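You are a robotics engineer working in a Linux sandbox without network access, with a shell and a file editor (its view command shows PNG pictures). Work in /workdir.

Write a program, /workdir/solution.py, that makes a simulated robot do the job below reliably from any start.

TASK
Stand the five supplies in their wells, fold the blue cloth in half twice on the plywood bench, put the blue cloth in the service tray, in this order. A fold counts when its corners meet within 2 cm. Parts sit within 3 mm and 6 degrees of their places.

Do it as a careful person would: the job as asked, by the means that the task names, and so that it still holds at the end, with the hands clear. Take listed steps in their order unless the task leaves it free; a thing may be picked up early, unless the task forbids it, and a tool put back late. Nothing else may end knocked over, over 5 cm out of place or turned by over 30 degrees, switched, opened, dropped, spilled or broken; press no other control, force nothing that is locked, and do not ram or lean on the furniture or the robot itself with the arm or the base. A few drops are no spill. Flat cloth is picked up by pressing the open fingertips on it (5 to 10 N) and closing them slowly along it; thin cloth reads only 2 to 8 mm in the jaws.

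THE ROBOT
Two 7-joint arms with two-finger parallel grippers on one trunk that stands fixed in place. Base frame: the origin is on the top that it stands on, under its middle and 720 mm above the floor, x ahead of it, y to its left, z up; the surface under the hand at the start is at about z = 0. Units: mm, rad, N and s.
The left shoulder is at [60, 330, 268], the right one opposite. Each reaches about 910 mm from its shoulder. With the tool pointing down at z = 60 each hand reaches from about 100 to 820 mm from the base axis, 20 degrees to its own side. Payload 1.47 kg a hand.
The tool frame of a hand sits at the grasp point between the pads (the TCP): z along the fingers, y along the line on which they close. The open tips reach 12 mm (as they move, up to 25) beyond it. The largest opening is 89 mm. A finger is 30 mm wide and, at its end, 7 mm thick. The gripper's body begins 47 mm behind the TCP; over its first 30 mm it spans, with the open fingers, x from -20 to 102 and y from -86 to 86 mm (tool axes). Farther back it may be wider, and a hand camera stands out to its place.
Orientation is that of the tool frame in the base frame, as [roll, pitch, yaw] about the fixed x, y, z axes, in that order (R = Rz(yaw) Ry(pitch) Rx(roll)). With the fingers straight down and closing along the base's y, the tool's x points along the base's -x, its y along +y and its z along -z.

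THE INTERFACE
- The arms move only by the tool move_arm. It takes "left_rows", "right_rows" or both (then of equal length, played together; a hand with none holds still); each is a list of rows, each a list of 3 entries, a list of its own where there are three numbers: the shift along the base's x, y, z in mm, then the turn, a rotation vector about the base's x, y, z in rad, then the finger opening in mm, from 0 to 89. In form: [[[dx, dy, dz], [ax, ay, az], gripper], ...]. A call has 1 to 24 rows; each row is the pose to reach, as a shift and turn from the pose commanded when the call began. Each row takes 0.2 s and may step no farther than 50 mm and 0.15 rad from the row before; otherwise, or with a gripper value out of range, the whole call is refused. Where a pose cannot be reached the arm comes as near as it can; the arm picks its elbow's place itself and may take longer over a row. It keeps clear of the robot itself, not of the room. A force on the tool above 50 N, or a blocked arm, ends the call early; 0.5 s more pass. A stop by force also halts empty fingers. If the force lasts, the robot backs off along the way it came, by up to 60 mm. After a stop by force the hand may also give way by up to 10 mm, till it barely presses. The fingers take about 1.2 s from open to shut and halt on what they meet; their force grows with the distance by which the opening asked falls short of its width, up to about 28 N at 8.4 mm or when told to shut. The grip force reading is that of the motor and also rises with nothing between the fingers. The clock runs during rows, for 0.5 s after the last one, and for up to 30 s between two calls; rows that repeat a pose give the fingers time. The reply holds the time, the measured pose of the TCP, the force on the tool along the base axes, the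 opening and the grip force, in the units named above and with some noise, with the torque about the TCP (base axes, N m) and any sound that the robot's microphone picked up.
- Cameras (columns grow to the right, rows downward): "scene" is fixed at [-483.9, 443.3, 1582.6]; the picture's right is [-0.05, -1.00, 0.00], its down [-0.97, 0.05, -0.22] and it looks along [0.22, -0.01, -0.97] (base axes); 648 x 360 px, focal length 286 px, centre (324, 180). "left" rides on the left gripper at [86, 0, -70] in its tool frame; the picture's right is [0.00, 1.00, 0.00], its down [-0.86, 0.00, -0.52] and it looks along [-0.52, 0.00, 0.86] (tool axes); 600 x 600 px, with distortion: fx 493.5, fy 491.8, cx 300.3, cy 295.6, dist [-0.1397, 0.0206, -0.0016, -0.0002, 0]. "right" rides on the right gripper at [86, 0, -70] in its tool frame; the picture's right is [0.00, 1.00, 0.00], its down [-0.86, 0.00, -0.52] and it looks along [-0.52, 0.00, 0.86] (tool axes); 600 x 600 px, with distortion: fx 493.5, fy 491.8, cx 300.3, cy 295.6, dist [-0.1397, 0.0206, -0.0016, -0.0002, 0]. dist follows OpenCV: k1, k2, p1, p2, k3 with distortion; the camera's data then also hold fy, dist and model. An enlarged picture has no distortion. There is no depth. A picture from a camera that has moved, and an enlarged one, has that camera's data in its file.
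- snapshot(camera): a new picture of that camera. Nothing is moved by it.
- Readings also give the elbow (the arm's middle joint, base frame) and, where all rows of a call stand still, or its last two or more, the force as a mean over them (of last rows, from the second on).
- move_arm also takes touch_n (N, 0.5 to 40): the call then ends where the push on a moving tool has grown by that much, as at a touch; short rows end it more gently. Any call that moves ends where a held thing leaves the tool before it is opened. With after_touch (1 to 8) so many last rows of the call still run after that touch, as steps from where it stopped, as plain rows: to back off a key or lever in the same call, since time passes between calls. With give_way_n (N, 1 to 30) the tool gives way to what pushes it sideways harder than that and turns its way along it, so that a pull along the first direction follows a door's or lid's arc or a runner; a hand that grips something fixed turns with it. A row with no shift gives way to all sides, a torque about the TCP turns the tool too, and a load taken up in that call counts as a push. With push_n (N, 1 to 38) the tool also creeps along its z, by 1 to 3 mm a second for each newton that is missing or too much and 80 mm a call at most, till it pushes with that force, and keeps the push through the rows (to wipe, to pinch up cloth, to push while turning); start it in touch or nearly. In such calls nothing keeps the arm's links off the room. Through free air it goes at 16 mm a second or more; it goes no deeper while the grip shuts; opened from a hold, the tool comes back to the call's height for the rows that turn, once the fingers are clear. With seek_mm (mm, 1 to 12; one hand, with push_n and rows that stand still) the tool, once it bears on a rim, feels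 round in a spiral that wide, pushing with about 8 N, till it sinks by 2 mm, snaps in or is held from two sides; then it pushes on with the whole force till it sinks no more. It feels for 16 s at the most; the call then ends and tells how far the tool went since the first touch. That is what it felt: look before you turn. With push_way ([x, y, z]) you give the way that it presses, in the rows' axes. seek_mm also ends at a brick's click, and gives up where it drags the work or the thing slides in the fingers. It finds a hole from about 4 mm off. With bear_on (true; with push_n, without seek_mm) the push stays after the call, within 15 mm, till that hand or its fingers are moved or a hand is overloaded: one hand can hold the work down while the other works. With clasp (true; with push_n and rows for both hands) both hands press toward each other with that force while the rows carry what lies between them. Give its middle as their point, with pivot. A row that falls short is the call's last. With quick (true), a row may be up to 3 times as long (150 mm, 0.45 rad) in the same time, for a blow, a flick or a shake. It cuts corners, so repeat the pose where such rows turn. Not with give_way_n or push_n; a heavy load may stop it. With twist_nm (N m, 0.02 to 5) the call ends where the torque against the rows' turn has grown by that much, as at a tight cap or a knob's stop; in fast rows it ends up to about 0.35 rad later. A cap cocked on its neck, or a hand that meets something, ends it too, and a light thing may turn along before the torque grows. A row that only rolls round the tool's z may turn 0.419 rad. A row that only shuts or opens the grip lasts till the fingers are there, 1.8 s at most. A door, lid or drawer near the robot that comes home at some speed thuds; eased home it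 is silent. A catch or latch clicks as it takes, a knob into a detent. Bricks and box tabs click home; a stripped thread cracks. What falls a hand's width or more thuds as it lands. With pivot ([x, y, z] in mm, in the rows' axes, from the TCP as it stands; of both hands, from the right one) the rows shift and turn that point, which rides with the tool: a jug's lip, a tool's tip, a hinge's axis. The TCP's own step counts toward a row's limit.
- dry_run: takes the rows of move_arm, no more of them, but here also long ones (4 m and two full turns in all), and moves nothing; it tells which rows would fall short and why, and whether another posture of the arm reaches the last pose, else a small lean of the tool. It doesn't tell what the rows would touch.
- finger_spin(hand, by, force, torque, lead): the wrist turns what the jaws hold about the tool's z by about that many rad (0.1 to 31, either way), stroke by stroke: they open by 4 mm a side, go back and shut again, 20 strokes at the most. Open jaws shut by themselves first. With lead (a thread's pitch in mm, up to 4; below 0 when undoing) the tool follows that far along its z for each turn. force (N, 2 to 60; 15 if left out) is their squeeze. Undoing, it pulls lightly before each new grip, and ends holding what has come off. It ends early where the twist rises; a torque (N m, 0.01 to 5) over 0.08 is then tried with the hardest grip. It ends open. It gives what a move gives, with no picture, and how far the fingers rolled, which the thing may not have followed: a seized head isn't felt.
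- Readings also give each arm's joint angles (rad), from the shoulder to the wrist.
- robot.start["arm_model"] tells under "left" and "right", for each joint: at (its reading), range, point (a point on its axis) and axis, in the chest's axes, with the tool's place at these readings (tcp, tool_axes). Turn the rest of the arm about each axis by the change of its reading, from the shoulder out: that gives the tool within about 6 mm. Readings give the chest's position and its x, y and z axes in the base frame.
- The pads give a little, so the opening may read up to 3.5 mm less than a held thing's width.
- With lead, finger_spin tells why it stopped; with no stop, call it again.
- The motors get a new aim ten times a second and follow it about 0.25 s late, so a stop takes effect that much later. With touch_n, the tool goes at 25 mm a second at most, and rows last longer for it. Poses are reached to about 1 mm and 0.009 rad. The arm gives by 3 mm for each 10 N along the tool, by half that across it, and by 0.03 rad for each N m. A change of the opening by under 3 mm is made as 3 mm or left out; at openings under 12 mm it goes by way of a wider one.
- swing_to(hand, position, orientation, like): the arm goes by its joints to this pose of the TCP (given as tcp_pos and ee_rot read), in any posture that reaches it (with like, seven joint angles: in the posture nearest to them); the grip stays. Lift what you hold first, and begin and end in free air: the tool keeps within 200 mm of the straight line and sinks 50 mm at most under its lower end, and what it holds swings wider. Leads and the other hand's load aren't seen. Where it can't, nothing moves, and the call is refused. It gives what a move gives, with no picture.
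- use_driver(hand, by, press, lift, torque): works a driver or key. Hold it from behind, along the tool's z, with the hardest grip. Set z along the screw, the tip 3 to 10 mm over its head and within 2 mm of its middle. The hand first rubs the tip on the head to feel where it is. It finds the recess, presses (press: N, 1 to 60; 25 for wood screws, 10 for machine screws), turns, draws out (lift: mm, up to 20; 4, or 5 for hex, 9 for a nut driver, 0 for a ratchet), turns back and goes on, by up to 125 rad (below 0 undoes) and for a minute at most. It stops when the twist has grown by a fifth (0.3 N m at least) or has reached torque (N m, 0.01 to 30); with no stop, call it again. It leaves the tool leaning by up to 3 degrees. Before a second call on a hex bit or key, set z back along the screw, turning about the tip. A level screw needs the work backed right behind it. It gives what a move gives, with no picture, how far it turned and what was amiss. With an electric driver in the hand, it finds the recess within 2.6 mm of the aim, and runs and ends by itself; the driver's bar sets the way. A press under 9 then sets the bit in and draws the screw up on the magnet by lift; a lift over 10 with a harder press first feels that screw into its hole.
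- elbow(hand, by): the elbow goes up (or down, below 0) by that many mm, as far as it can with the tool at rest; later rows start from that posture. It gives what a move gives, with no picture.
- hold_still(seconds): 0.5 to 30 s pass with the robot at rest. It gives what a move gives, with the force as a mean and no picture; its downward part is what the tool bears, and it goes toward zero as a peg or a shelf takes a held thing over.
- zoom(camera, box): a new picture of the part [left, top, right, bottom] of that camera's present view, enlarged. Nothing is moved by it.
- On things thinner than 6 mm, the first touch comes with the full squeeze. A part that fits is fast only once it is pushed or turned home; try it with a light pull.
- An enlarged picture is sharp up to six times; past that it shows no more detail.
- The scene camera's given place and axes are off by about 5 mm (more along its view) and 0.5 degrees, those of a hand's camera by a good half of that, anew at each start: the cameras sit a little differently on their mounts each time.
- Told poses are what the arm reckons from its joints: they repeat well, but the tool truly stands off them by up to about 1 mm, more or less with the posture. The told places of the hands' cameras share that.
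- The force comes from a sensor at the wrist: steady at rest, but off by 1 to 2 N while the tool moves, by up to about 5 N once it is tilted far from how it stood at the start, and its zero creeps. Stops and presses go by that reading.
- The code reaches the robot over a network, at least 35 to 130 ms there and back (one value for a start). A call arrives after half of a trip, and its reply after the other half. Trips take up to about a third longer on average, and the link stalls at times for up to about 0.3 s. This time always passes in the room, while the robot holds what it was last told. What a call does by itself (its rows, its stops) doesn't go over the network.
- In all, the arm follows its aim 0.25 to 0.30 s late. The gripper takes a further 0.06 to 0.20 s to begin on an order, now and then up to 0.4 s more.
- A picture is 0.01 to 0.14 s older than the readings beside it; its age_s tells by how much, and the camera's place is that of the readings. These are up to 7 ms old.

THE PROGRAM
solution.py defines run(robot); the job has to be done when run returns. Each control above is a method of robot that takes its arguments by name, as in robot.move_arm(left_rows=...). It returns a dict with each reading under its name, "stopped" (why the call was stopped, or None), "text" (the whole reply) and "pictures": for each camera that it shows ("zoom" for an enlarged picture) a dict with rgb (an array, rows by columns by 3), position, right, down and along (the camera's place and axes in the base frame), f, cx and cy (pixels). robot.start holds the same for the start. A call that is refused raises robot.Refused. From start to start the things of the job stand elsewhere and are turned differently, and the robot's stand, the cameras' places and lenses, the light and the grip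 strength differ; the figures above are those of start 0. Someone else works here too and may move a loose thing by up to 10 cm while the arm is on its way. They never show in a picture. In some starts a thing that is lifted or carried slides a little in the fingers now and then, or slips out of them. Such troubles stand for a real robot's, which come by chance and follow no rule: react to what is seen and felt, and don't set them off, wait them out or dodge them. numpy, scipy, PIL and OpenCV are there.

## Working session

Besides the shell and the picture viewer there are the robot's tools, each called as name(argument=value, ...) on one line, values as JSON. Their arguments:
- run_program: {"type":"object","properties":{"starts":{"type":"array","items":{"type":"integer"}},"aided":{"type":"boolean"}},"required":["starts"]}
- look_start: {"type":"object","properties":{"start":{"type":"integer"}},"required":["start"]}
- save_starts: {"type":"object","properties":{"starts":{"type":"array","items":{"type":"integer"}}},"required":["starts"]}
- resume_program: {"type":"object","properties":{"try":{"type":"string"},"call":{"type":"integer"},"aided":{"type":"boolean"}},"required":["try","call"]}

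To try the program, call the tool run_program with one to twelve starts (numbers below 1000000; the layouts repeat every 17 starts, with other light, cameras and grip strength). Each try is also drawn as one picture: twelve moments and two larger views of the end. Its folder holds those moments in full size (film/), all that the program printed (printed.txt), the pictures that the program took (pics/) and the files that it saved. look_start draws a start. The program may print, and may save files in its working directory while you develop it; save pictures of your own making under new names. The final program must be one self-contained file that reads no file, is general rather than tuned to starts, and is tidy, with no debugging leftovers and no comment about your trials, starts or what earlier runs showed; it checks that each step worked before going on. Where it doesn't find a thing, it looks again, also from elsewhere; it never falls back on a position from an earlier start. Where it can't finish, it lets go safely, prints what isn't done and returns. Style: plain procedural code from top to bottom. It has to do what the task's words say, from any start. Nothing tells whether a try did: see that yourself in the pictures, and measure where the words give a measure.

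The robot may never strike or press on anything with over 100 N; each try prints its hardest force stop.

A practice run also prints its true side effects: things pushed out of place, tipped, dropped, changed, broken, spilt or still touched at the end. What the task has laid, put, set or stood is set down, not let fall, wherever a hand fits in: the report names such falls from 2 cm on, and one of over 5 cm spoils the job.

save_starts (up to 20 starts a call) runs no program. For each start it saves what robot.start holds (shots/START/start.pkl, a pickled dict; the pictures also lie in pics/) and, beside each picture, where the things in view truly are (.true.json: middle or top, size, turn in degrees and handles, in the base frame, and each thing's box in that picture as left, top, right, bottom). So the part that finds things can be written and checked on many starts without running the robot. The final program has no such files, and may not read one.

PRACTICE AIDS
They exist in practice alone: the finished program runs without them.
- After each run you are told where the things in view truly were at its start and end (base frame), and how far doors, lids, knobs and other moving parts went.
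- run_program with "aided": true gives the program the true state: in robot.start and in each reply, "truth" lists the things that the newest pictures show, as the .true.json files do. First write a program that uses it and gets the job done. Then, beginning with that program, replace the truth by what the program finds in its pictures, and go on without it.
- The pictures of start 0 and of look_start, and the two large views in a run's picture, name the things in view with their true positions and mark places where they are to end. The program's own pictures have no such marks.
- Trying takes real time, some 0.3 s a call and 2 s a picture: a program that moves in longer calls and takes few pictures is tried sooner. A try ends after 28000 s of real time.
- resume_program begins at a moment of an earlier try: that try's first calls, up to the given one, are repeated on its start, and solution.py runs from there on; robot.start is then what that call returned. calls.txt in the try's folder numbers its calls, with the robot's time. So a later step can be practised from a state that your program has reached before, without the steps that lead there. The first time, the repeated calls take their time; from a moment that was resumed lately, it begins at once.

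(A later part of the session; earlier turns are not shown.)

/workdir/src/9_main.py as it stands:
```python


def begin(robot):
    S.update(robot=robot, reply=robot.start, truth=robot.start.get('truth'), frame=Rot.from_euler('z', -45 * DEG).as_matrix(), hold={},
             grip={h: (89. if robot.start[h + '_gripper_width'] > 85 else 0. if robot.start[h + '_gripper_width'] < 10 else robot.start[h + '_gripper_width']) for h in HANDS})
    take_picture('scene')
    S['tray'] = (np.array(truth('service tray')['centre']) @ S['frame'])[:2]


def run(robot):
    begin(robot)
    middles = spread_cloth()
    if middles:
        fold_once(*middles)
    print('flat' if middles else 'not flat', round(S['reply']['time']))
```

```bash
cd /workdir && ls && ls src dev && wc -l src/*.py && cat build.sh && cat dev/exp_supplies.py
```

```text
build.sh
dev
pics
runs
shots
solution.py
src
start0
summ.py
dev:
crop.py
data.py
exp.py
exp_supplies.py
exp_views.py
grid.py
kin.py
lib.py
mont.py
old
seq.py

src:
0_debug.py
1_motion.py
2_tray.py
3_see_supplies.py
4_supplies.py
5_cloth.py
9_main.py
   39 src/0_debug.py
  242 src/1_motion.py
  123 src/2_tray.py
  128 src/3_see_supplies.py
  227 src/4_supplies.py
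  249 src/5_cloth.py
   15 src/9_main.py
 1023 total
#!/bin/bash
cd /workdir; cat src/0_debug.py src/[1-8]_*.py ${1:-src/9_main.py} > solution.py; python3 -c "import solution"; rm -f log.txt


def run(robot):
    S.update({'robot': robot, 'reply': robot.start, 'frame': np.eye(3), 'hold': {}, 'camera error': {}, 'grip': dict.fromkeys(HANDS, 89.)})
    overview = find_tray()
    travel('right', make_pose('right', (720, -230, 330), np.pi))
    calibrate('left', [(0, 60, 250, 100), (0, 106, 240, 270), (0, 180, 200, 270)], [overview])
    print('left', stand_supplies(), round(S['reply']['time']))
    park_left()
    calibrate('right', [(200, 260, 450, 250), (120, 100, 280, 350), (200, 200, 280, 180), (50, 110, 280, 110)])
```

```bash
cd /workdir && cat src/0_debug.py src/1_motion.py
```

```text
import pickle
import numpy as np
LOG = open('log.txt', 'a', buffering=1)
np.set_printoptions(precision=1, suppress=True, linewidth=200)
def note(*a): print(*a, file=LOG)
def log(r, hs, tag=''):
    for h in hs:
        p = pose(h)
        note(f"{r['time']:6.1f} {tag} {h[0]} {p[:3]} l{np.degrees(p[3:5]).round()} y{np.degrees(p[5]):.0f} F{S['frame'].T@r[h+'_wrist_force']} w{r[h+'_gripper_width']} q{np.round(r[h+'_joint angles'],1).tolist()}")
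    std = ('time:', 'left_', 'right_', 'chest', 'left joints', 'right joints', 'stops so far')
    for l in r['text'].split('\n'):
        if not l.startswith(std): note('    >>', l)
def truth(name):
    for t in S.get('truth') or []:
        if t['name'] == name and 'centre' in t: return t
def true_corners(tag=''):
    t = truth('blue cloth')
    if not t: return None
    C = np.array(t['own_corners']) @ S['frame']
    d = [round(size(C[i] - C[j])) for i, j in ((0, 1), (1, 2), (2, 3), (3, 0), (0, 2), (1, 3))]
    note('   CLOTH', tag, round(S['reply']['time']), C.round().astype(int).tolist(), d, t['lies_open'], t['top_z']); return C
def keep(tag, **what):
    S['n'] = S.get('n', 0) + 1
    file = f"K{S['n']:02d}_{tag}"
    pickle.dump(dict(what, truth=S.get('truth'), frame=S['frame'], tray=S.get('tray')), open(file + '.pkl', 'wb'))
    return file
def keep_cloth(tag, picture, top, low, outline, marks=()):
    C = true_corners(tag)
    name = keep(tag, picture=picture)
    im = np.ascontiguousarray(top[..., ::-1].astype(np.uint8))
    at = lambda p: tuple(int(x) for x in np.asarray(p)[:2] - low)
    if outline is not None: cv2.drawContours(im, [(outline - low).astype(np.int32)[:, None]], -1, (255, 255, 255), 1)
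    for p in marks: cv2.circle(im, at(p), 7, (0, 255, 255), 1)
    for p in C if C is not None else []: cv2.circle(im, at(p), 4, (0, 0, 255), -1)
    cv2.imwrite(name + '.png', im[::-1])

def true_place(name):
    t = truth(name)
    return t and (np.array(t['centre']) @ S['frame'], t['tilt'])
import cv2
import numpy as np
from scipy.optimize import least_squares
from scipy.spatial.transform import Rotation as Rot

HANDS = ('left', 'right')
DEG = np.pi / 180
DOWN = np.diag([-1., 1., -1.])
SHOULDER_Z = 268
CAMERA_AT = np.array([86., 0., -70.])
CAMERA_TILT = 31.15 * DEG
U, V = np.array([1., 0.]), np.array([0., 1.])

# What is known while the program runs: the robot, its last reply, the bench frame and so on.
S = {}


# ---------------------------------------------------------------- geometry
# All places are in the bench frame: u along the bench, v across it, z up.
# A pose is [u, v, z, lean toward u, lean toward v, yaw, finger opening].

def size(v):
    return float(np.linalg.norm(v))


def unit(v):
    return np.asarray(v, float) / max(size(v), 1e-9)


def heading(v):
    return np.arctan2(v[1], v[0])


def way(angle):
    return np.array([np.cos(angle), np.sin(angle)])


def across(v):
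    return np.array([-v[1], v[0]])


def shoulder(hand):
    return (S['frame'].T @ [60, 330 if hand == 'left' else -330, 0])[:2]


def axes(p):
    return Rot.from_rotvec([p[4], -p[3], 0]).as_matrix() @ Rot.from_euler('z', p[5]).as_matrix() @ DOWN


def lean_and_yaw(R):
    lean = unit(R[:2, 2]) * np.arccos(np.clip(-R[2, 2], -1, 1))
    turn = Rot.from_rotvec([lean[1], -lean[0], 0]).as_matrix().T @ R @ DOWN
    return lean, np.arctan2(turn[1, 0], turn[0, 0])


def make_pose(hand, at, yaw, lean=(0, 0), grip=None):
    """A pose whose yaw is unwound into the range of the wrist."""
    outward = heading(np.asarray(at)[:2] - shoulder(hand))
    return np.array([*at, *lean, outward + (yaw - outward) % (2 * np.pi), S['grip'][hand] if grip is None else grip])


def pose(hand):
    """The present pose of a hand."""
    reply, frame = S['reply'], S['frame']
    at = frame.T @ reply[hand + '_tcp_pos']
    lean, yaw = lean_and_yaw(frame.T @ Rot.from_euler('xyz', reply[hand + '_ee_rot']).as_matrix())
    q = reply[hand + '_joint angles']
    wound = heading(at[:2] - shoulder(hand)) + np.pi + (q[6] + q[4] * np.cos(q[5])) * (1 if hand == 'left' else -1)
    return np.array([*at, *lean, wound + (yaw - wound + np.pi) % (2 * np.pi) - np.pi, S['grip'][hand]])


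def backed_off(p, distance):
    return np.array([*(p[:3] - axes(p)[:, 2] * distance), *p[3:]])


def shifted(p, by=(0, 0), up=0, grip=None):
    return np.array([p[0] + by[0], p[1] + by[1], p[2] + up, *p[3:6], p[6] if grip is None else grip])


def tip_length(opening):
    return np.interp(opening, [40, 50, 60, 70, 80, 89], [24.5, 22.6, 21, 18.5, 15.5, 12])


def tip_height(p):
    """The height of the lowest corner of the fingertips."""
    R = axes(p)
    return p[2] + R[2, 2] * tip_length(p[6]) - 15 * abs(R[2, 0]) - (p[6] / 2 + 5) * abs(R[2, 1])


def stretch_of(hand, p):
    """The distance from shoulder to wrist that a pose needs."""
    z = axes(p)[:, 2]
    d = p[:3] - 247 * z - [*shoulder(hand), SHOULDER_Z]
    return size(d - 76 * unit(d - z * (d @ z)))


def leaning(hand, at, point, yaw, toward=None, least=0, grip=None):
    """The pose that puts a point of the tool at a place, leaning no more than its reach needs."""
    toward = unit(np.asarray(at)[:2] - shoulder(hand) if toward is None else toward)
    for angle in np.arange(least, 88, 2) * DEG:
        p = make_pose(hand, at, yaw, toward * angle, grip)
        p[:3] -= axes(p) @ point
        p[2] += max(0, 2 - tip_height(p))
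        if stretch_of(hand, p) < 624 - 14 * angle:
            break
    return p


def camera_pose(hand, at, target, yaw, grip=89):
    """The pose that has the hand's camera at a place, looking at a target."""
    along = unit(np.subtract(target, at))
    down = np.array([*way(yaw), 0])
    down = unit(down - along * (down @ along))
    c, s = np.cos(CAMERA_TILT), np.sin(CAMERA_TILT)
    R = np.array([np.cross(down, along), down, along]).T @ [[0, 1, 0], [-c, 0, -s], [-s, 0, c]]
    lean, yaw = lean_and_yaw(R)
    return make_pose(hand, at - R @ CAMERA_AT, yaw, lean, grip)


# ---------------------------------------------------------------- motion

def opening(hand):
    return S['reply'][hand + '_gripper_width']


def rows_to(hand, poses):
    now, frame = pose(hand), S['frame']
    return [[(frame @ (p[:3] - now[:3])).tolist(),
             (frame @ Rot.from_matrix(axes(p) @ axes(now).T).as_rotvec()).tolist(),
             float(np.clip(p[6], 0, 89))] for p in poses]


def move(paths, step=45., turn=0.135, **options):
    """Moves the hands together through their lists of poses; False if a call ended early."""
    stops = {hand: [pose(hand), *path] for hand, path in paths.items()}
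    rows = {hand: [] for hand in paths}
    for i in range(min(map(len, paths.values()))):
        legs = {hand: stops[hand][i + 1] - stops[hand][i] for hand in paths}
        n = int(np.ceil(max(max(1, size(d[:3]) / step, (size(d[3:5]) + abs(d[5])) / turn) for d in legs.values())))
        for hand, d in legs.items():
            rows[hand] += [stops[hand][i] + d * k / n for k in range(1, n + 1)]
    while any(rows.values()):
        batch = {hand: rows_to(hand, rows[hand][:24]) for hand in paths}
        n = min([len(r) for r in batch.values()] + [i for r in batch.values() for i, x in enumerate(r) if size(x[1]) > 2.4])
        reply = S['reply'] = S['robot'].move_arm(**{hand + '_rows': r[:n] for hand, r in batch.items()}, **options)
        for hand in paths:
            S['grip'][hand] = rows[hand][n - 1][6]
            del rows[hand][:n]
        log(reply, paths)  #DBG
        if reply['stopped'] or 'short by' in reply['text']:
            return False
    return True


def move_fast(paths):
    return move(paths, step=120, turn=0.38, quick=True)


def reachable(hand, poses):
    text = S['robot'].dry_run(**{hand + '_rows': rows_to(hand, poses)})['text']
    note('   dry', poses[-1][:3], np.round(poses[-1][3:6] / DEG), text[:230].replace('\n', ' '))  #DBG
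    return 'short by' not in text


def elbow_up_joints(hand, p):
    """Rough joint angles of the plain posture, elbow up, for a pose."""
    side = 1 if hand == 'right' else -1
    wrist = p[:3] - 247 * axes(p)[:, 2] - [*shoulder(hand), SHOULDER_Z]
    outward, out = heading(wrist), size(wrist[:2]) - 60
    far = np.clip(np.hypot(out, wrist[2]), 120, 640)
    rise = np.arctan2(wrist[2], out) + np.arccos(np.clip((298**2 + far**2 - 351**2) / (2 * 298 * far), -1, 1))
    q2 = np.pi / 2 - rise - 0.18
    q4 = np.pi + 0.39 - np.arccos(np.clip((298**2 + 351**2 - far**2) / (2 * 298 * 351), -1, 1))
    q6 = max(0.3, q4 - q2 - p[3:5] @ way(outward))
    q1 = outward + heading(S['frame'][:2, 0])
    return [float(q) for q in (side * q1, q2, 0, q4, 0, q6, side * (np.pi - p[5] + outward))]


def travel(hand, p):
    """Takes an empty hand through free air, by its joints where that can be done."""
    frame = S['frame']
    try:
        S['reply'] = S['robot'].swing_to(hand=hand, position=(frame @ p[:3]).tolist(), like=elbow_up_joints(hand, p),
                                         orientation=Rot.from_matrix(frame @ axes(p)).as_euler('xyz').tolist())
        log(S['reply'], [hand], 'swing')  #DBG
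    except S['robot'].Refused as e:
        note('swing refused', p, e)  #DBG
        return move_fast({hand: [p]})
    return not S['reply']['stopped'] and (abs(p[6] - S['grip'][hand]) < 3 or move({hand: [p]}))


# ---------------------------------------------------------------- cameras

def corrected(picture, error):
    """The picture with its camera shifted and turned a little, in its own axes."""
    R = np.array([picture['right'], picture['down'], picture['along']]).T
    right, down, along = (R @ Rot.from_rotvec(error[3:]).as_matrix()).T
    return dict(picture, position=picture['position'] + R @ error[:3], right=right, down=down, along=along)


def in_frame(picture, frame):
    return dict(picture, **{key: frame.T @ picture[key] for key in ('position', 'right', 'down', 'along')})


def take_picture(hand):
    reply = S['robot'].snapshot(camera=hand)
    S['truth'] = reply.get('truth')  #DBG
    return corrected(in_frame(reply['pictures'][hand], S['frame']), S['camera error'].get(hand, np.zeros(6)))


def project(picture, points):
    """The pixels at which points appear; NaN for those far outside the view."""
    d = np.asarray(points, float) - picture['position']
    depth = d @ picture['along']
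    depth = np.where(depth > 1, depth, np.nan)
    x, y = d @ picture['right'] / depth, d @ picture['down'] / depth
    k1, k2, p1, p2, k3 = picture.get('dist', np.zeros(5))
    r2 = x * x + y * y
    scale = np.where(r2 < 1.3, 1 + r2 * (k1 + r2 * (k2 + r2 * k3)), np.nan)
    return np.stack([picture['cx'] + picture['f'] * (x * scale + 2 * p1 * x * y + p2 * (r2 + 2 * x * x)),
                     picture['cy'] + picture.get('fy', picture['f']) * (y * scale + p1 * (r2 + 2 * y * y) + 2 * p2 * x * y)], -1)


def sample(image, pixels):
    """An image's values at a two-dimensional array of pixels; zero outside it."""
    pixels = np.nan_to_num(pixels, nan=-9).astype(np.float32)
    return cv2.remap(image, pixels[..., 0], pixels[..., 1], cv2.INTER_LINEAR)


def colours_at(picture, points):
    return sample(picture['rgb'].astype(np.float32), project(picture, points))


def disc(diameter):
    return cv2.getStructuringElement(cv2.MORPH_ELLIPSE, (diameter, diameter))


def top_view(picture, low, high, z):
    """The picture as a map of the plane at height z, one pixel a millimetre; rows run along v."""
    u, v = np.meshgrid(np.arange(low[0], high[0]), np.arange(low[1], high[1]))
    return colours_at(picture, np.dstack([u, v, np.full(u.shape, z)]))
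```

```bash
cd /workdir && cat src/2_tray.py src/3_see_supplies.py
```

```text
# ---------------------------------------------------------------- the tray and its wells

# Diameter, height, diameter of the cap, colours of body and cap, and the well's place along the row.
SUPPLIES = {
    'contact spray can': (38, 100, 35.4, 'red', 'red', 94.5),
    'flux bottle': (32, 70, 17.4, 'yellow', 'dark', 44.5),
    'solder tube': (24, 70, 22.0, 'green', 'dark', 0.5),
    'glue tube': (20, 60, 18.4, 'orange', 'dark', -39.5),
    'paste jar': (44, 48, 40.6, 'cream', 'dark', -91.5)}
WELL_AT = np.array([supply[5] for supply in SUPPLIES.values()])
RIM_RADIUS = np.array([supply[0] / 2 + 4.8 for supply in SUPPLIES.values()])
RIM_Z, FLOOR_Z, MAT_Z = 24, 4, 12


def rim_scores(top):
    """For each well, how much the surroundings of each pixel look like its bright rim."""
    bright = np.log(cv2.GaussianBlur(top.max(2), (0, 0), 0.7) + 20)
    ridges = cv2.morphologyEx(bright, cv2.MORPH_TOPHAT, disc(9)).clip(0, 0.3)
    r = np.hypot(*np.mgrid[-34:35, -34:35])
    scores = []
    for radius in RIM_RADIUS - 1.8:
        on, off = abs(r - radius) < 1.6, abs(abs(r - radius) - 4.5) < 1.5
        scores.append(cv2.filter2D(ridges, -1, on / on.sum() - off / off.sum()))
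    return scores


def rough_wells(picture, low, high):
    """The centres of the row of wells to a millimetre or two, or None."""
    scores = rim_scores(top_view(picture, low, high, RIM_Z))
    ends = []
    for score in (scores[0], scores[-1]):
        rows, columns = np.nonzero((score == cv2.dilate(score, disc(9))) & (score > 0.02))
        ends.append(np.column_stack([columns, rows])[np.argsort(-score[rows, columns])[:60]])
    scores = [cv2.dilate(score, disc(5)) for score in scores]
    shares = (WELL_AT[:, None] - WELL_AT[0]) / (WELL_AT[-1] - WELL_AT[0])
    rows = [a + (b - a) * shares for a in ends[0] for b in ends[1] if abs(size(b - a) - np.ptp(WELL_AT)) < 9]
    totals = [sum(score[round(y), round(x)] for score, (x, y) in zip(scores, row)) for row in rows]
    note('   row score', max(totals, default=0))  #DBG
    return rows[np.argmax(totals)] + low if rows and max(totals) > 0.5 else None


def rim_centre(picture, centre, radius):
    """The centre of a well from the outer edge of its rim, or None where too little of that is seen."""
    rays = way(np.arange(0, 360, 6) * DEG).T
    for reach in (2.6, 1.6):
        steps = np.arange(-reach, reach + 0.01, 0.1)
        inner, outer = [colours_at(picture, np.dstack([centre + rays[:, None] * (radius + steps + d)[:, None],
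                                                       np.full((len(rays), len(steps)), RIM_Z)])) for d in (-0.6, 0.6)]
        contrast = cv2.GaussianBlur(np.linalg.norm(outer - inner, axis=2), (7, 1), 0)
        edge = steps[contrast.argmax(1)]
        fit = least_squares(lambda x: np.r_[rays @ x[:2] + x[2] - edge, x[2]], np.zeros(3), loss='cauchy', f_scale=0.2)
        centre = centre + fit.x[:2]
    return centre if np.mean((abs(fit.fun[:-1]) < 0.4) & (contrast.max(1) > 12)) > 0.7 else None


def wells_in(picture, low, high):
    """The centres of the wells that a picture shows well, by their number."""
    rough = rough_wells(picture, low, high)
    centres = [] if rough is None else [rim_centre(picture, *well) for well in zip(rough, RIM_RADIUS)]
    return {k: centre for k, centre in enumerate(centres) if centre is not None}


def row_of(place):
    """The centres of the wells for a place [u, v, turn] of the row."""
    return place[:2] + np.outer(WELL_AT, way(place[2]))


def place_of(wells):
    """The place of the row that fits the centres of two or more wells."""
    numbers, centres = list(wells), np.array(list(wells.values()))
    along = unit((WELL_AT[numbers] - WELL_AT[numbers].mean()) @ centres)
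    return np.array([*(centres.mean(0) - along * WELL_AT[numbers].mean()), heading(along)])


def set_row(place):
    S['row'], S['tray'] = place, place[:2] + across(way(place[2])) * 122 - way(place[2]) * 2


def find_tray():
    """Looks for the wells and sets the bench frame by their row; gives the picture that showed them."""
    for at in ((240, -40), (330, -220), (380, 60), (200, 150)):
        outward = heading(np.subtract(at, shoulder('left')))
        travel('left', camera_pose('left', np.array([*at, 560.]), [*at, 0], outward + 210 * DEG))
        picture = take_picture('left')
        wells = wells_in(picture, np.subtract(at, 420), np.add(at, 420))
        if len(wells) >= 3:
            place = place_of(wells)
            S['frame'] = Rot.from_euler('z', place[2]).as_matrix()
            set_row(np.array([*(place[:2] @ S['frame'][:2, :2]), 0]))
            picture = in_frame(picture, S['frame'])
            S['grey'] = np.median(top_view(picture, S['tray'] - [90, 50], S['tray'] + [90, 120], FLOOR_Z), (0, 1))
            return picture
    return None


def camera_error(pictures):
    """The error of a camera's told place, and the row's place, from views of the wells from several sides."""
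    seen = [(picture, k, project(picture, [*centre, RIM_Z])) for picture in pictures
            for k, centre in wells_in(picture, np.round(S['row'][:2]) - 170, np.round(S['row'][:2]) + 170).items()]

    def misfit(x):
        wells = np.column_stack([row_of(x[6:]), np.full(5, RIM_Z)])
        errors = [(project(corrected(picture, x[:6]), wells[k]) - pixel) * size(picture['position'] - wells[k]) / picture['f']
                  for picture, k, pixel in seen]
        return np.r_[np.ravel(errors) / 0.8, x[:3] / 2.5, x[3:6] / 0.004]
    fit = least_squares(misfit, np.r_[np.zeros(6), S['row']], x_scale='jac', loss='soft_l1', f_scale=2)
    note('   camera', len(seen), np.round(fit.x[:3], 1).tolist(), np.round(fit.x[3:6] / DEG, 2).tolist(), np.round(fit.x[6:] * [1, 1, 1 / DEG], 2).tolist(), round(np.std(fit.fun[:-6]) * 0.8, 2))  #DBG
    return fit.x[:6], fit.x[6:], len(seen)


def calibrate(hand, views, pictures=()):
    """Finds how a hand's camera truly sits; each view is the camera's offset from the row, its height and a yaw."""
    pictures, middle = list(pictures), S['row'][:2]
    for u, v, z, yaw in views:
        travel(hand, camera_pose(hand, np.array([*(middle + [u, v]), z]), [*middle, RIM_Z], yaw * DEG))
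        pictures.append(take_picture(hand))
        keep('cal', picture=pictures[-1], hand=hand, pose=pose(hand))  #DBG
    S['camera error'][hand], place, count = camera_error(pictures)
    if hand == 'left':
        set_row(place)
    return count >= 8


# ---------------------------------------------------------------- seeing the supplies
# A supply's place is [u, v, height of what it rests on, direction of its cap]; that is NaN while it stands.

# Logarithms of red and of blue over green, against the tray's grey, and how far each may stray.
COLOURS = {
    'red': (0.9, -0.2, 0.3, 0.16), 'yellow': (0.15, -1.2, 0.15, 0.42), 'green': (-0.6, -0.6, 0.2, 0.2),
    'orange': (0.55, -0.78, 0.17, 0.26), 'cream': (0.05, -0.18, 0.1, 0.14), 'dark': (0.04, -0.02, 0.1, 0.1)}


def with_tones(picture):
    """The picture with maps of how much each pixel has of each colour, and of where the fingers leave it clear."""
    logs = np.log((cv2.GaussianBlur(picture['rgb'].astype(np.float32), (0, 0), 0.6) + 4) / (S['grey'] + 4)).astype(np.float32)
    a, b, light = logs[..., 0] - logs[..., 1], logs[..., 2] - logs[..., 1], logs.max(2)
    tones = {name: np.exp(-0.5 * (((a - c[0]) / c[2])**2 + ((b - c[1]) / c[3])**2)) for name, c in COLOURS.items()}
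    tones['cream'] *= np.clip(light * 2.5 + 2.2, 0, 1)
    tones['dark'] *= np.clip(0.6 - light * 2, 0, 1)
    y, x = np.indices(light.shape)
    clear = ~((y > picture['cy'] + 85) & (abs(x - picture['cx']) > 160))
    return dict(picture, logs=logs, tones=tones, clear=clear.astype(np.float32))


def foot_and_axis(name, places):
    """The middle of a supply's bottom and the direction from there to its cap, for each of its places."""
    diameter, height = SUPPLIES[name][:2]
    lying = ~np.isnan(places[:, 3:])
    axis = np.where(lying, np.column_stack([*way(places[:, 3]), 0 * places[:, 2]]), [0, 0, 1])
    return places[:, :3] + lying * ([0, 0, diameter / 2] - axis * height / 2), axis


def likeness(picture, name, places, blur):
    """How well a picture shows a supply at each of many places: by its colours and, with a blur, its edges."""
    diameter, height, cap_diameter, body, cap, _ = SUPPLIES[name]
    foot, axis = foot_and_axis(name, places)
    sight = picture['position'] - foot - axis * height * 0.7
    sight /= np.linalg.norm(sight, axis=1, keepdims=True)
    facing = np.sum(sight * axis, 1, keepdims=True)
    side = np.sqrt(1.0001 - facing**2)
    near = (sight - axis * facing) / side
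    aside = np.cross(axis, near)

    def pixels(level, width, angle):
        level, width, angle = [np.ravel(x)[:, None] for x in np.broadcast_arrays(level, width, angle)]
        return project(picture, foot[:, None] + axis[:, None] * level * height
                       + (near[:, None] * np.cos(angle) + aside[:, None] * np.sin(angle)) * width / 2)

    def mean(values, at):
        clear = sample(picture['clear'], at)
        return np.mean(values * clear + 0.25 * (1 - clear), 1, keepdims=True)

    def colour(tone, *points):
        at = pixels(*points)
        return mean(sample(picture['tones'][tone], at), at)

    def edge(level, width, angle, step):
        at = pixels(level, width, angle)
        along = pixels(np.add(level, step[0]), width, np.add(angle, step[1])) - at
        normal = along[..., ::-1] * [1, -1] * blur / (np.linalg.norm(along, axis=2, keepdims=True) + 1e-9)
        contrast = np.linalg.norm(sample(picture['logs'], at + normal) - sample(picture['logs'], at - normal), axis=2)
        return mean(contrast / (contrast + 0.3), at)

    fan = np.linspace(-0.7, 0.7, 3 if blur else 1) if blur else 0
    around, top = np.arange(8) * np.pi / 4, np.clip(facing, 0, 1)
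    parts = [(side * 1.5, colour(body, [[0.12], [0.28]], diameter, fan)), (side, colour('cream', [[0.45], [0.62]], diameter, fan)),
             (side * 0.5, colour(cap, 0.9, cap_diameter, fan)), (top, colour(cap, 1, cap_diameter * 0.65, around[::1 if blur else 4]))]
    if blur:
        front, flanks = np.linspace(-1.2, 1.2, 7), [-np.pi / 2, np.pi / 2]
        parts += [(side * 1.5, edge(np.linspace(0.06, 0.74, 7)[:, None], diameter, flanks, (0.01, 0))),
                  (side * 0.5, edge([[0.85], [0.94]], cap_diameter, flanks, (0.01, 0))),
                  (side * 1.5, edge([[0.38], [0.69]], diameter, front, (0, 0.02))),
                  (0.7, edge(0.785, cap_diameter, front, (0, 0.02))),
                  (0.7, edge(1, cap_diameter - 1.5, front, (0, 0.02))),
                  (top * 1.5, edge(1, cap_diameter - 1.5, front + np.pi, (0, 0.02)))]
    return (sum(weight * value for weight, value in parts) / sum(weight for weight, _ in parts))[:, 0]


def refine(pictures, name, places, stages, levels=True):
    """Climbs from several places to the best fit; each stage is a step in millimetres and a blur in pixels."""
    moves = np.array([[u, v, 0, turn * 0.035] for u in (0, -1, 1) for v in (0, -1, 1) for turn in (0, -1, 1)])
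    if levels:
        places = np.vstack([places * [1, 1, 0, 1] + [0, 0, z, 0] for z in (0, FLOOR_Z, MAT_Z)])
    for step, blur in stages:
        tried = places[:, None] + moves * step
        scores = np.mean([likeness(picture, name, tried.reshape(-1, 4), blur) for picture in pictures], 0).reshape(len(places), -1)
        order = np.argsort(-scores.max(1))[:max(3, len(places) * 2 // 3)]
        places, best = tried[order, scores.argmax(1)[order]], scores.max()
    return places[0], best


def search(pictures, name, low, high):
    """A supply's likeliest place in a region, and how well it fits there."""
    starts = []
    for step, turns in ((5, [np.nan]), (8, np.arange(16) * np.pi / 8)):
        grid = np.meshgrid(np.arange(low[0], high[0], step), np.arange(low[1], high[1], step), 6., turns)
        places = np.stack(grid, -1).reshape(-1, 4)
        scores = np.concatenate([sum(likeness(picture, name, part, 0) for picture in pictures)
                                 for part in np.array_split(places, len(places) // 20000 + 1)])
        for _ in range(4):
            starts.append(places[np.argmax(scores)])
            scores[np.linalg.norm(places[:, :2] - starts[-1][:2], axis=1) < 12] = 0
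    return refine(pictures, name, np.array(starts), [(3, 3)] * 3 + [(1.5, 2)] * 3 + [(0.7, 1.2)] * 3)


def survey(names, turn):
    """Looks over the bench from the front, from the side and from above; gives the places of the named supplies."""
    tray, pictures = S['tray'], []
    for at, target in (((130, 430, 400), (110, 150)), ((250, 160, 520), (120, 160)), ((*(tray + [130, 60]), 400), tray - [130, 0])):
        at = np.add(at, [*way(turn * 2.1) * 45 * min(turn, 1), 0])
        travel('left', camera_pose('left', at, [*target, 0], heading(target - at[:2])))
        pictures.append(with_tones(take_picture('left')))
        keep('survey', picture={k: v for k, v in pictures[-1].items() if k not in ('logs', 'tones', 'clear')}, grey=S['grey'])  #DBG
    places = {}
    for name in names:
        place, score = search(pictures, name, (-220, -120), tray + [250, 270])
        note('   found', name, place, round(score, 2), true_place(name))  #DBG
        if score > 0.42:
            places[name] = place
    return places


def look_closely(name, place):
    """A supply's exact place from where the left hand is, or None if it isn't seen near that place."""
    picture = take_picture('left')
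    keep('close', picture=picture, grey=S['grey'], name=name, place=place)  #DBG
    found, score = refine([with_tones(picture)], name, place[None], [(2.5, 5)] * 2 + [(1.2, 3)] * 2 + [(0.4, 1.3)] * 3, False)
    note('   close', name, found, round(score, 2), true_place(name))  #DBG
    return found if score > 0.45 and size(found[:2] - place[:2]) < 7 else None
```

```bash
cd /workdir && cat src/4_supplies.py
```

```text
# ---------------------------------------------------------------- handling the supplies (left hand)

def stands(place):
    return np.isnan(place[3])


def top_of(name, place):
    return place[2] + SUPPLIES[name][1 if stands(place) else 0]


def well_of(name):
    return row_of(S['row'])[list(SUPPLIES).index(name)]


def compartment():
    return S['tray'] + across(way(S['row'][2])) * 34


def grasp_pose(name, place, yaw, lean, along=0):
    """Open fingers round the top of a standing supply, or round a lying one at a distance from its middle."""
    diameter, height = SUPPLIES[name][:2]
    foot, axis = [x[0] for x in foot_and_axis(name, place[None])]
    p = make_pose('left', foot + axis * (height - min(height - 35, 21) if stands(place) else height * 0.45 + along), yaw, lean, diameter)
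    p = backed_off(p, tip_length(diameter) - 12)
    return shifted(p, up=max(0, place[2] + 2.5 - tip_height(p)), grip=diameter + 18)


def clearance(p, others):
    """How far the fingers and the gripper's body stay from the other supplies."""
    fingers = [[x, side * (p[6] / 2 + y), z] for x in (-15, 0, 15) for side in (-1, 1) for y, z in ((7, 24), (11, 0), (20, -25))]
    body = [[x, y, -47] for x in (-37, 0, 37) for y in (-60, -30, 0, 30, 60)] + [[70, 0, -47], [102, 0, -47]]
    points, least = p[:3] + np.array(fingers + body) @ axes(p).T, 15
    for name, place in others.items():
        foot, axis = [x[0] for x in foot_and_axis(name, place[None])]
        level = (points - foot) @ axis
        out = np.linalg.norm(points - foot - np.outer(level, axis), axis=1) - SUPPLIES[name][0] / 2
        least = min(least, np.max([out, -level, level - SUPPLIES[name][1]], 0).min())
    return least


def choose_grasp(name, place, grips, others):
    """Of the grips (yaw, lean, distance from the middle), the plainest one that is clear and within reach."""
    outward = place[:2] - shoulder('left')
    travel('left', make_pose('left', (*(shoulder('left') + unit(outward) * np.clip(size(outward), 230, 640)), 210), heading(-outward)))
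    now = pose('left')

    def cost(grip):
        p = grasp_pose(name, place, *grip)
        return abs(p[5] - now[5]) + 3 * size(p[3:5]) + abs(grip[2]) / 40 - clearance(p, others) / 3
    for grip in sorted(grips, key=cost)[:45]:
        p = grasp_pose(name, place, *grip)
        if abs(p[5] - now[5]) < 2.9 and reachable('left', [(now + backed_off(p, 150)) / 2, backed_off(p, 100), p]):
            move_fast({'left': [(now + backed_off(p, 150)) / 2] + [backed_off(p, 100)] * 2})
            return grip
    return None


def holds(name):
    return -5 < opening('left') - SUPPLIES[name][0] < 3


def release(name):
    p = shifted(pose('left'), grip=min(SUPPLIES[name][0] + 16, 89))
    move({'left': [p]})
    move({'left': [backed_off(p, 45), shifted(backed_off(p, 50), up=50)]}, step=30)


def pick_up(name, place, grips, others):
    """Takes hold of a supply; gives the place where it was and the grip, or None."""
    grip = choose_grasp(name, place, grips, others)
    seen = None if grip is None else look_closely(name, place)
    if seen is None:
        return None
    turn = 0 if stands(place) else seen[3] - place[3]
    p = grasp_pose(name, seen, grip[0] + turn, size(grip[1]) * way(heading(grip[1]) + turn), grip[2])
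    move({'left': [backed_off(p, 48)]})
    move({'left': [backed_off(p, 12), p]}, step=5, touch_n=5)
    p = pose('left')
    S['foot'] = axes(p).T @ (foot_and_axis(name, seen[None])[0][0] - p[:3])
    if tip_height(p) < top_of(name, seen) - (8 if stands(seen) else SUPPLIES[name][0] / 2):
        move({'left': [shifted(p, grip=SUPPLIES[name][0] - 12)]})
        if holds(name):
            return seen
    release(name)
    return None


def foot_at(at, yaw, lean):
    """The pose that has the held supply's bottom at a place."""
    p = make_pose('left', at, yaw, lean)
    p[:3] -= axes(p) @ S['foot']
    return p


def carry(name, goal, others):
    """Lifts the held supply over what is near its way and brings it to a pose."""
    start = pose('left')
    line = np.linspace(start[:2], goal[:2], 12)
    tops = [top_of(*other) for other in others.items() if np.linalg.norm(line - other[1][:2], axis=1).min() < 130]
    lift = max(tops + [30]) + 22 - min(start[2] + axes(start)[2] @ S['foot'], tip_height(start))
    high, above = shifted(start, up=lift), shifted(goal, up=max(0, start[2] + lift - goal[2]))
    aside = shifted(high, (goal[:2] - start[:2]) * 0.3)
    moved = move({'left': [shifted(start, up=12), high, aside, above, goal]}, step=35, turn=0.14)
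    if not moved and holds(name):
        moved = travel('left', shifted(above, up=60)) and move({'left': [goal]})
    return moved and holds(name)


def lower(by, force=4):
    """Lowers the left hand till it touches something; gives how far it went."""
    start = pose('left')
    move({'left': [shifted(start, up=-by)]}, step=2.5, touch_n=force)
    return start[2] - pose('left')[2]


def set_down(name):
    p = pose('left')
    if holds(name):
        lower(p[2] + axes(p)[2] @ S['foot'] + 2)
    release(name)


def lay_in_tray(name, place, others):
    """Moves a lying supply to the tray's compartment, where there is room to take it at a slant."""
    along = way(place[3])
    grips = [(place[3] + turn, (along * a + across(along) * b) * DEG, s)
             for turn in (0, np.pi) for a in (0, -15, 15, -30, 30) for b in (0, -14, 14) for s in (0, -0.2 * SUPPLIES[name][1])]
    seen = pick_up(name, place, grips, others)
    if seen is None:
        return None
    p, turn = pose('left'), np.pi / 2 - seen[3]
    diameter, height = SUPPLIES[name][:2]
    middle = compartment() - V * 30
    goal = foot_at((*(middle - V * height / 2), FLOOR_Z + diameter / 2 + 16), p[5] + turn, size(p[3:5]) * way(heading(p[3:5]) + turn))
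    carried = carry(name, goal, others)
    set_down(name)
    return np.array([*middle, FLOOR_Z, np.pi / 2]) if carried else None


def stand_up(name, place, others):
    """Takes a supply that lies in the tray at a slant, tips it upright and stands it there."""
    seen = pick_up(name, place, [(place[3], way(place[3]) * -54 * DEG, 0)], others)
    if seen is None:
        return None
    p, spot = pose('left'), compartment() + V * 55
    foot = p[:3] + axes(p) @ S['foot']
    upright = [p[5], unit(p[3:5]) * (size(p[3:5]) - np.pi / 2)]
    carried = move({'left': [foot_at(foot + [0, 0, 45], p[5], p[3:5]), foot_at((*spot, 60), *upright),
                             foot_at((*spot, FLOOR_Z + 16), *upright)]}, step=30) and holds(name)
    set_down(name)
    return np.array([*spot, FLOOR_Z, np.nan]) if carried else None


def put_in_well(name, place, others):
    """Takes a standing supply and lowers it into its well; gives the place where it was left, or None."""
    well = well_of(name)
    slant = size(leaning('left', (*well, SUPPLIES[name][1] + 40), [0, 0, 12], np.pi, U)[3:5])
    if pick_up(name, place, [(yaw, way(yaw) * -slant, 0) for yaw in np.arange(0, 360, 12) * DEG], others) is None:
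        return None
    hover = foot_at((*well, RIM_Z + 16), np.pi, U * slant)
    seat = hover[2] - (RIM_Z + 16 - FLOOR_Z)
    if not carry(name, shifted(hover, V * 65, 14), others) or not move({'left': [hover, hover]}, step=25):
        set_down(name)
        return None
    lower(hover[2] - seat + 4, 6)
    touch = pose('left')[2]
    note('   gap', round(touch - seat, 1))  #DBG
    if touch > seat + 5 and holds(name):
        move({'left': [pose('left')] * 3}, push_n=10, seek_mm=6, push_way=[0, 0, -1])
        note('   gap after seek', round(pose('left')[2] - seat, 1))  #DBG
    if pose('left')[2] < max(seat + 7, touch - 14) or not holds(name):
        release(name)
        return np.array([*well, FLOOR_Z, np.nan])
    spot = compartment() + V * 20
    move({'left': [shifted(hover, up=20), shifted(hover, spot - well, 20)]}, step=30)
    set_down(name)
    return np.array([*spot, FLOOR_Z, np.nan])


def is_in_well(name, place):
    return stands(place) and size(place[:2] - well_of(name)) < 6


def check_well(name):
    """Looks at the row of wells, takes note of where it is now, and tells whether a supply stands in its well."""
    middle = S['row'][:2]
    travel('left', camera_pose('left', np.array([*(middle + V * 110), 290]), [*middle, RIM_Z], 270 * DEG))
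    wells = wells_in(take_picture('left'), np.round(middle) - 230, np.round(middle) + 230)
    note('   wells', list(wells), len(wells) > 1 and np.round((place_of(wells) - S['row']) * [1, 1, 1 / DEG], 2).tolist())  #DBG
    if len(wells) > 1:
        set_row(place_of(wells))
    seen = look_closely(name, np.array([*well_of(name), FLOOR_Z, np.nan]))
    return seen is not None and is_in_well(name, seen)


def stand_supplies():
    """Brings every supply to its well, the tall standing ones first; gives the names of those that aren't there."""
    left, places, surveys, failures = list(SUPPLIES), {}, 0, dict.fromkeys(SUPPLIES, 0)
    for _ in range(45):
        if not any(name in places for name in left):
            places.update(survey(left, surveys))
            surveys += 1
        name = min(left, key=lambda n: (n not in places, failures[n] // 2, -top_of(n, places[n]) if n in places else 0))
        if name not in places:
            continue
        place, others = places.pop(name), places
        note('== ', name, place)  #DBG
        if not stands(place):
            ready = size(place[:2] - compartment() + V * 30) < 30 and way(place[3]) @ V > 0.9
            place = (stand_up if ready else lay_in_tray)(name, place, others)
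        elif not is_in_well(name, place):
            place = put_in_well(name, place, others)
        if place is not None and is_in_well(name, place):
            if check_well(name):
                left.remove(name)
            else:
                place = None
        if place is None:
            failures[name] += 1
            places = {n: at for n, at in places.items() if n not in left}
        else:
            places[name] = place
        if not left or surveys > 14:
            break
    return left
```

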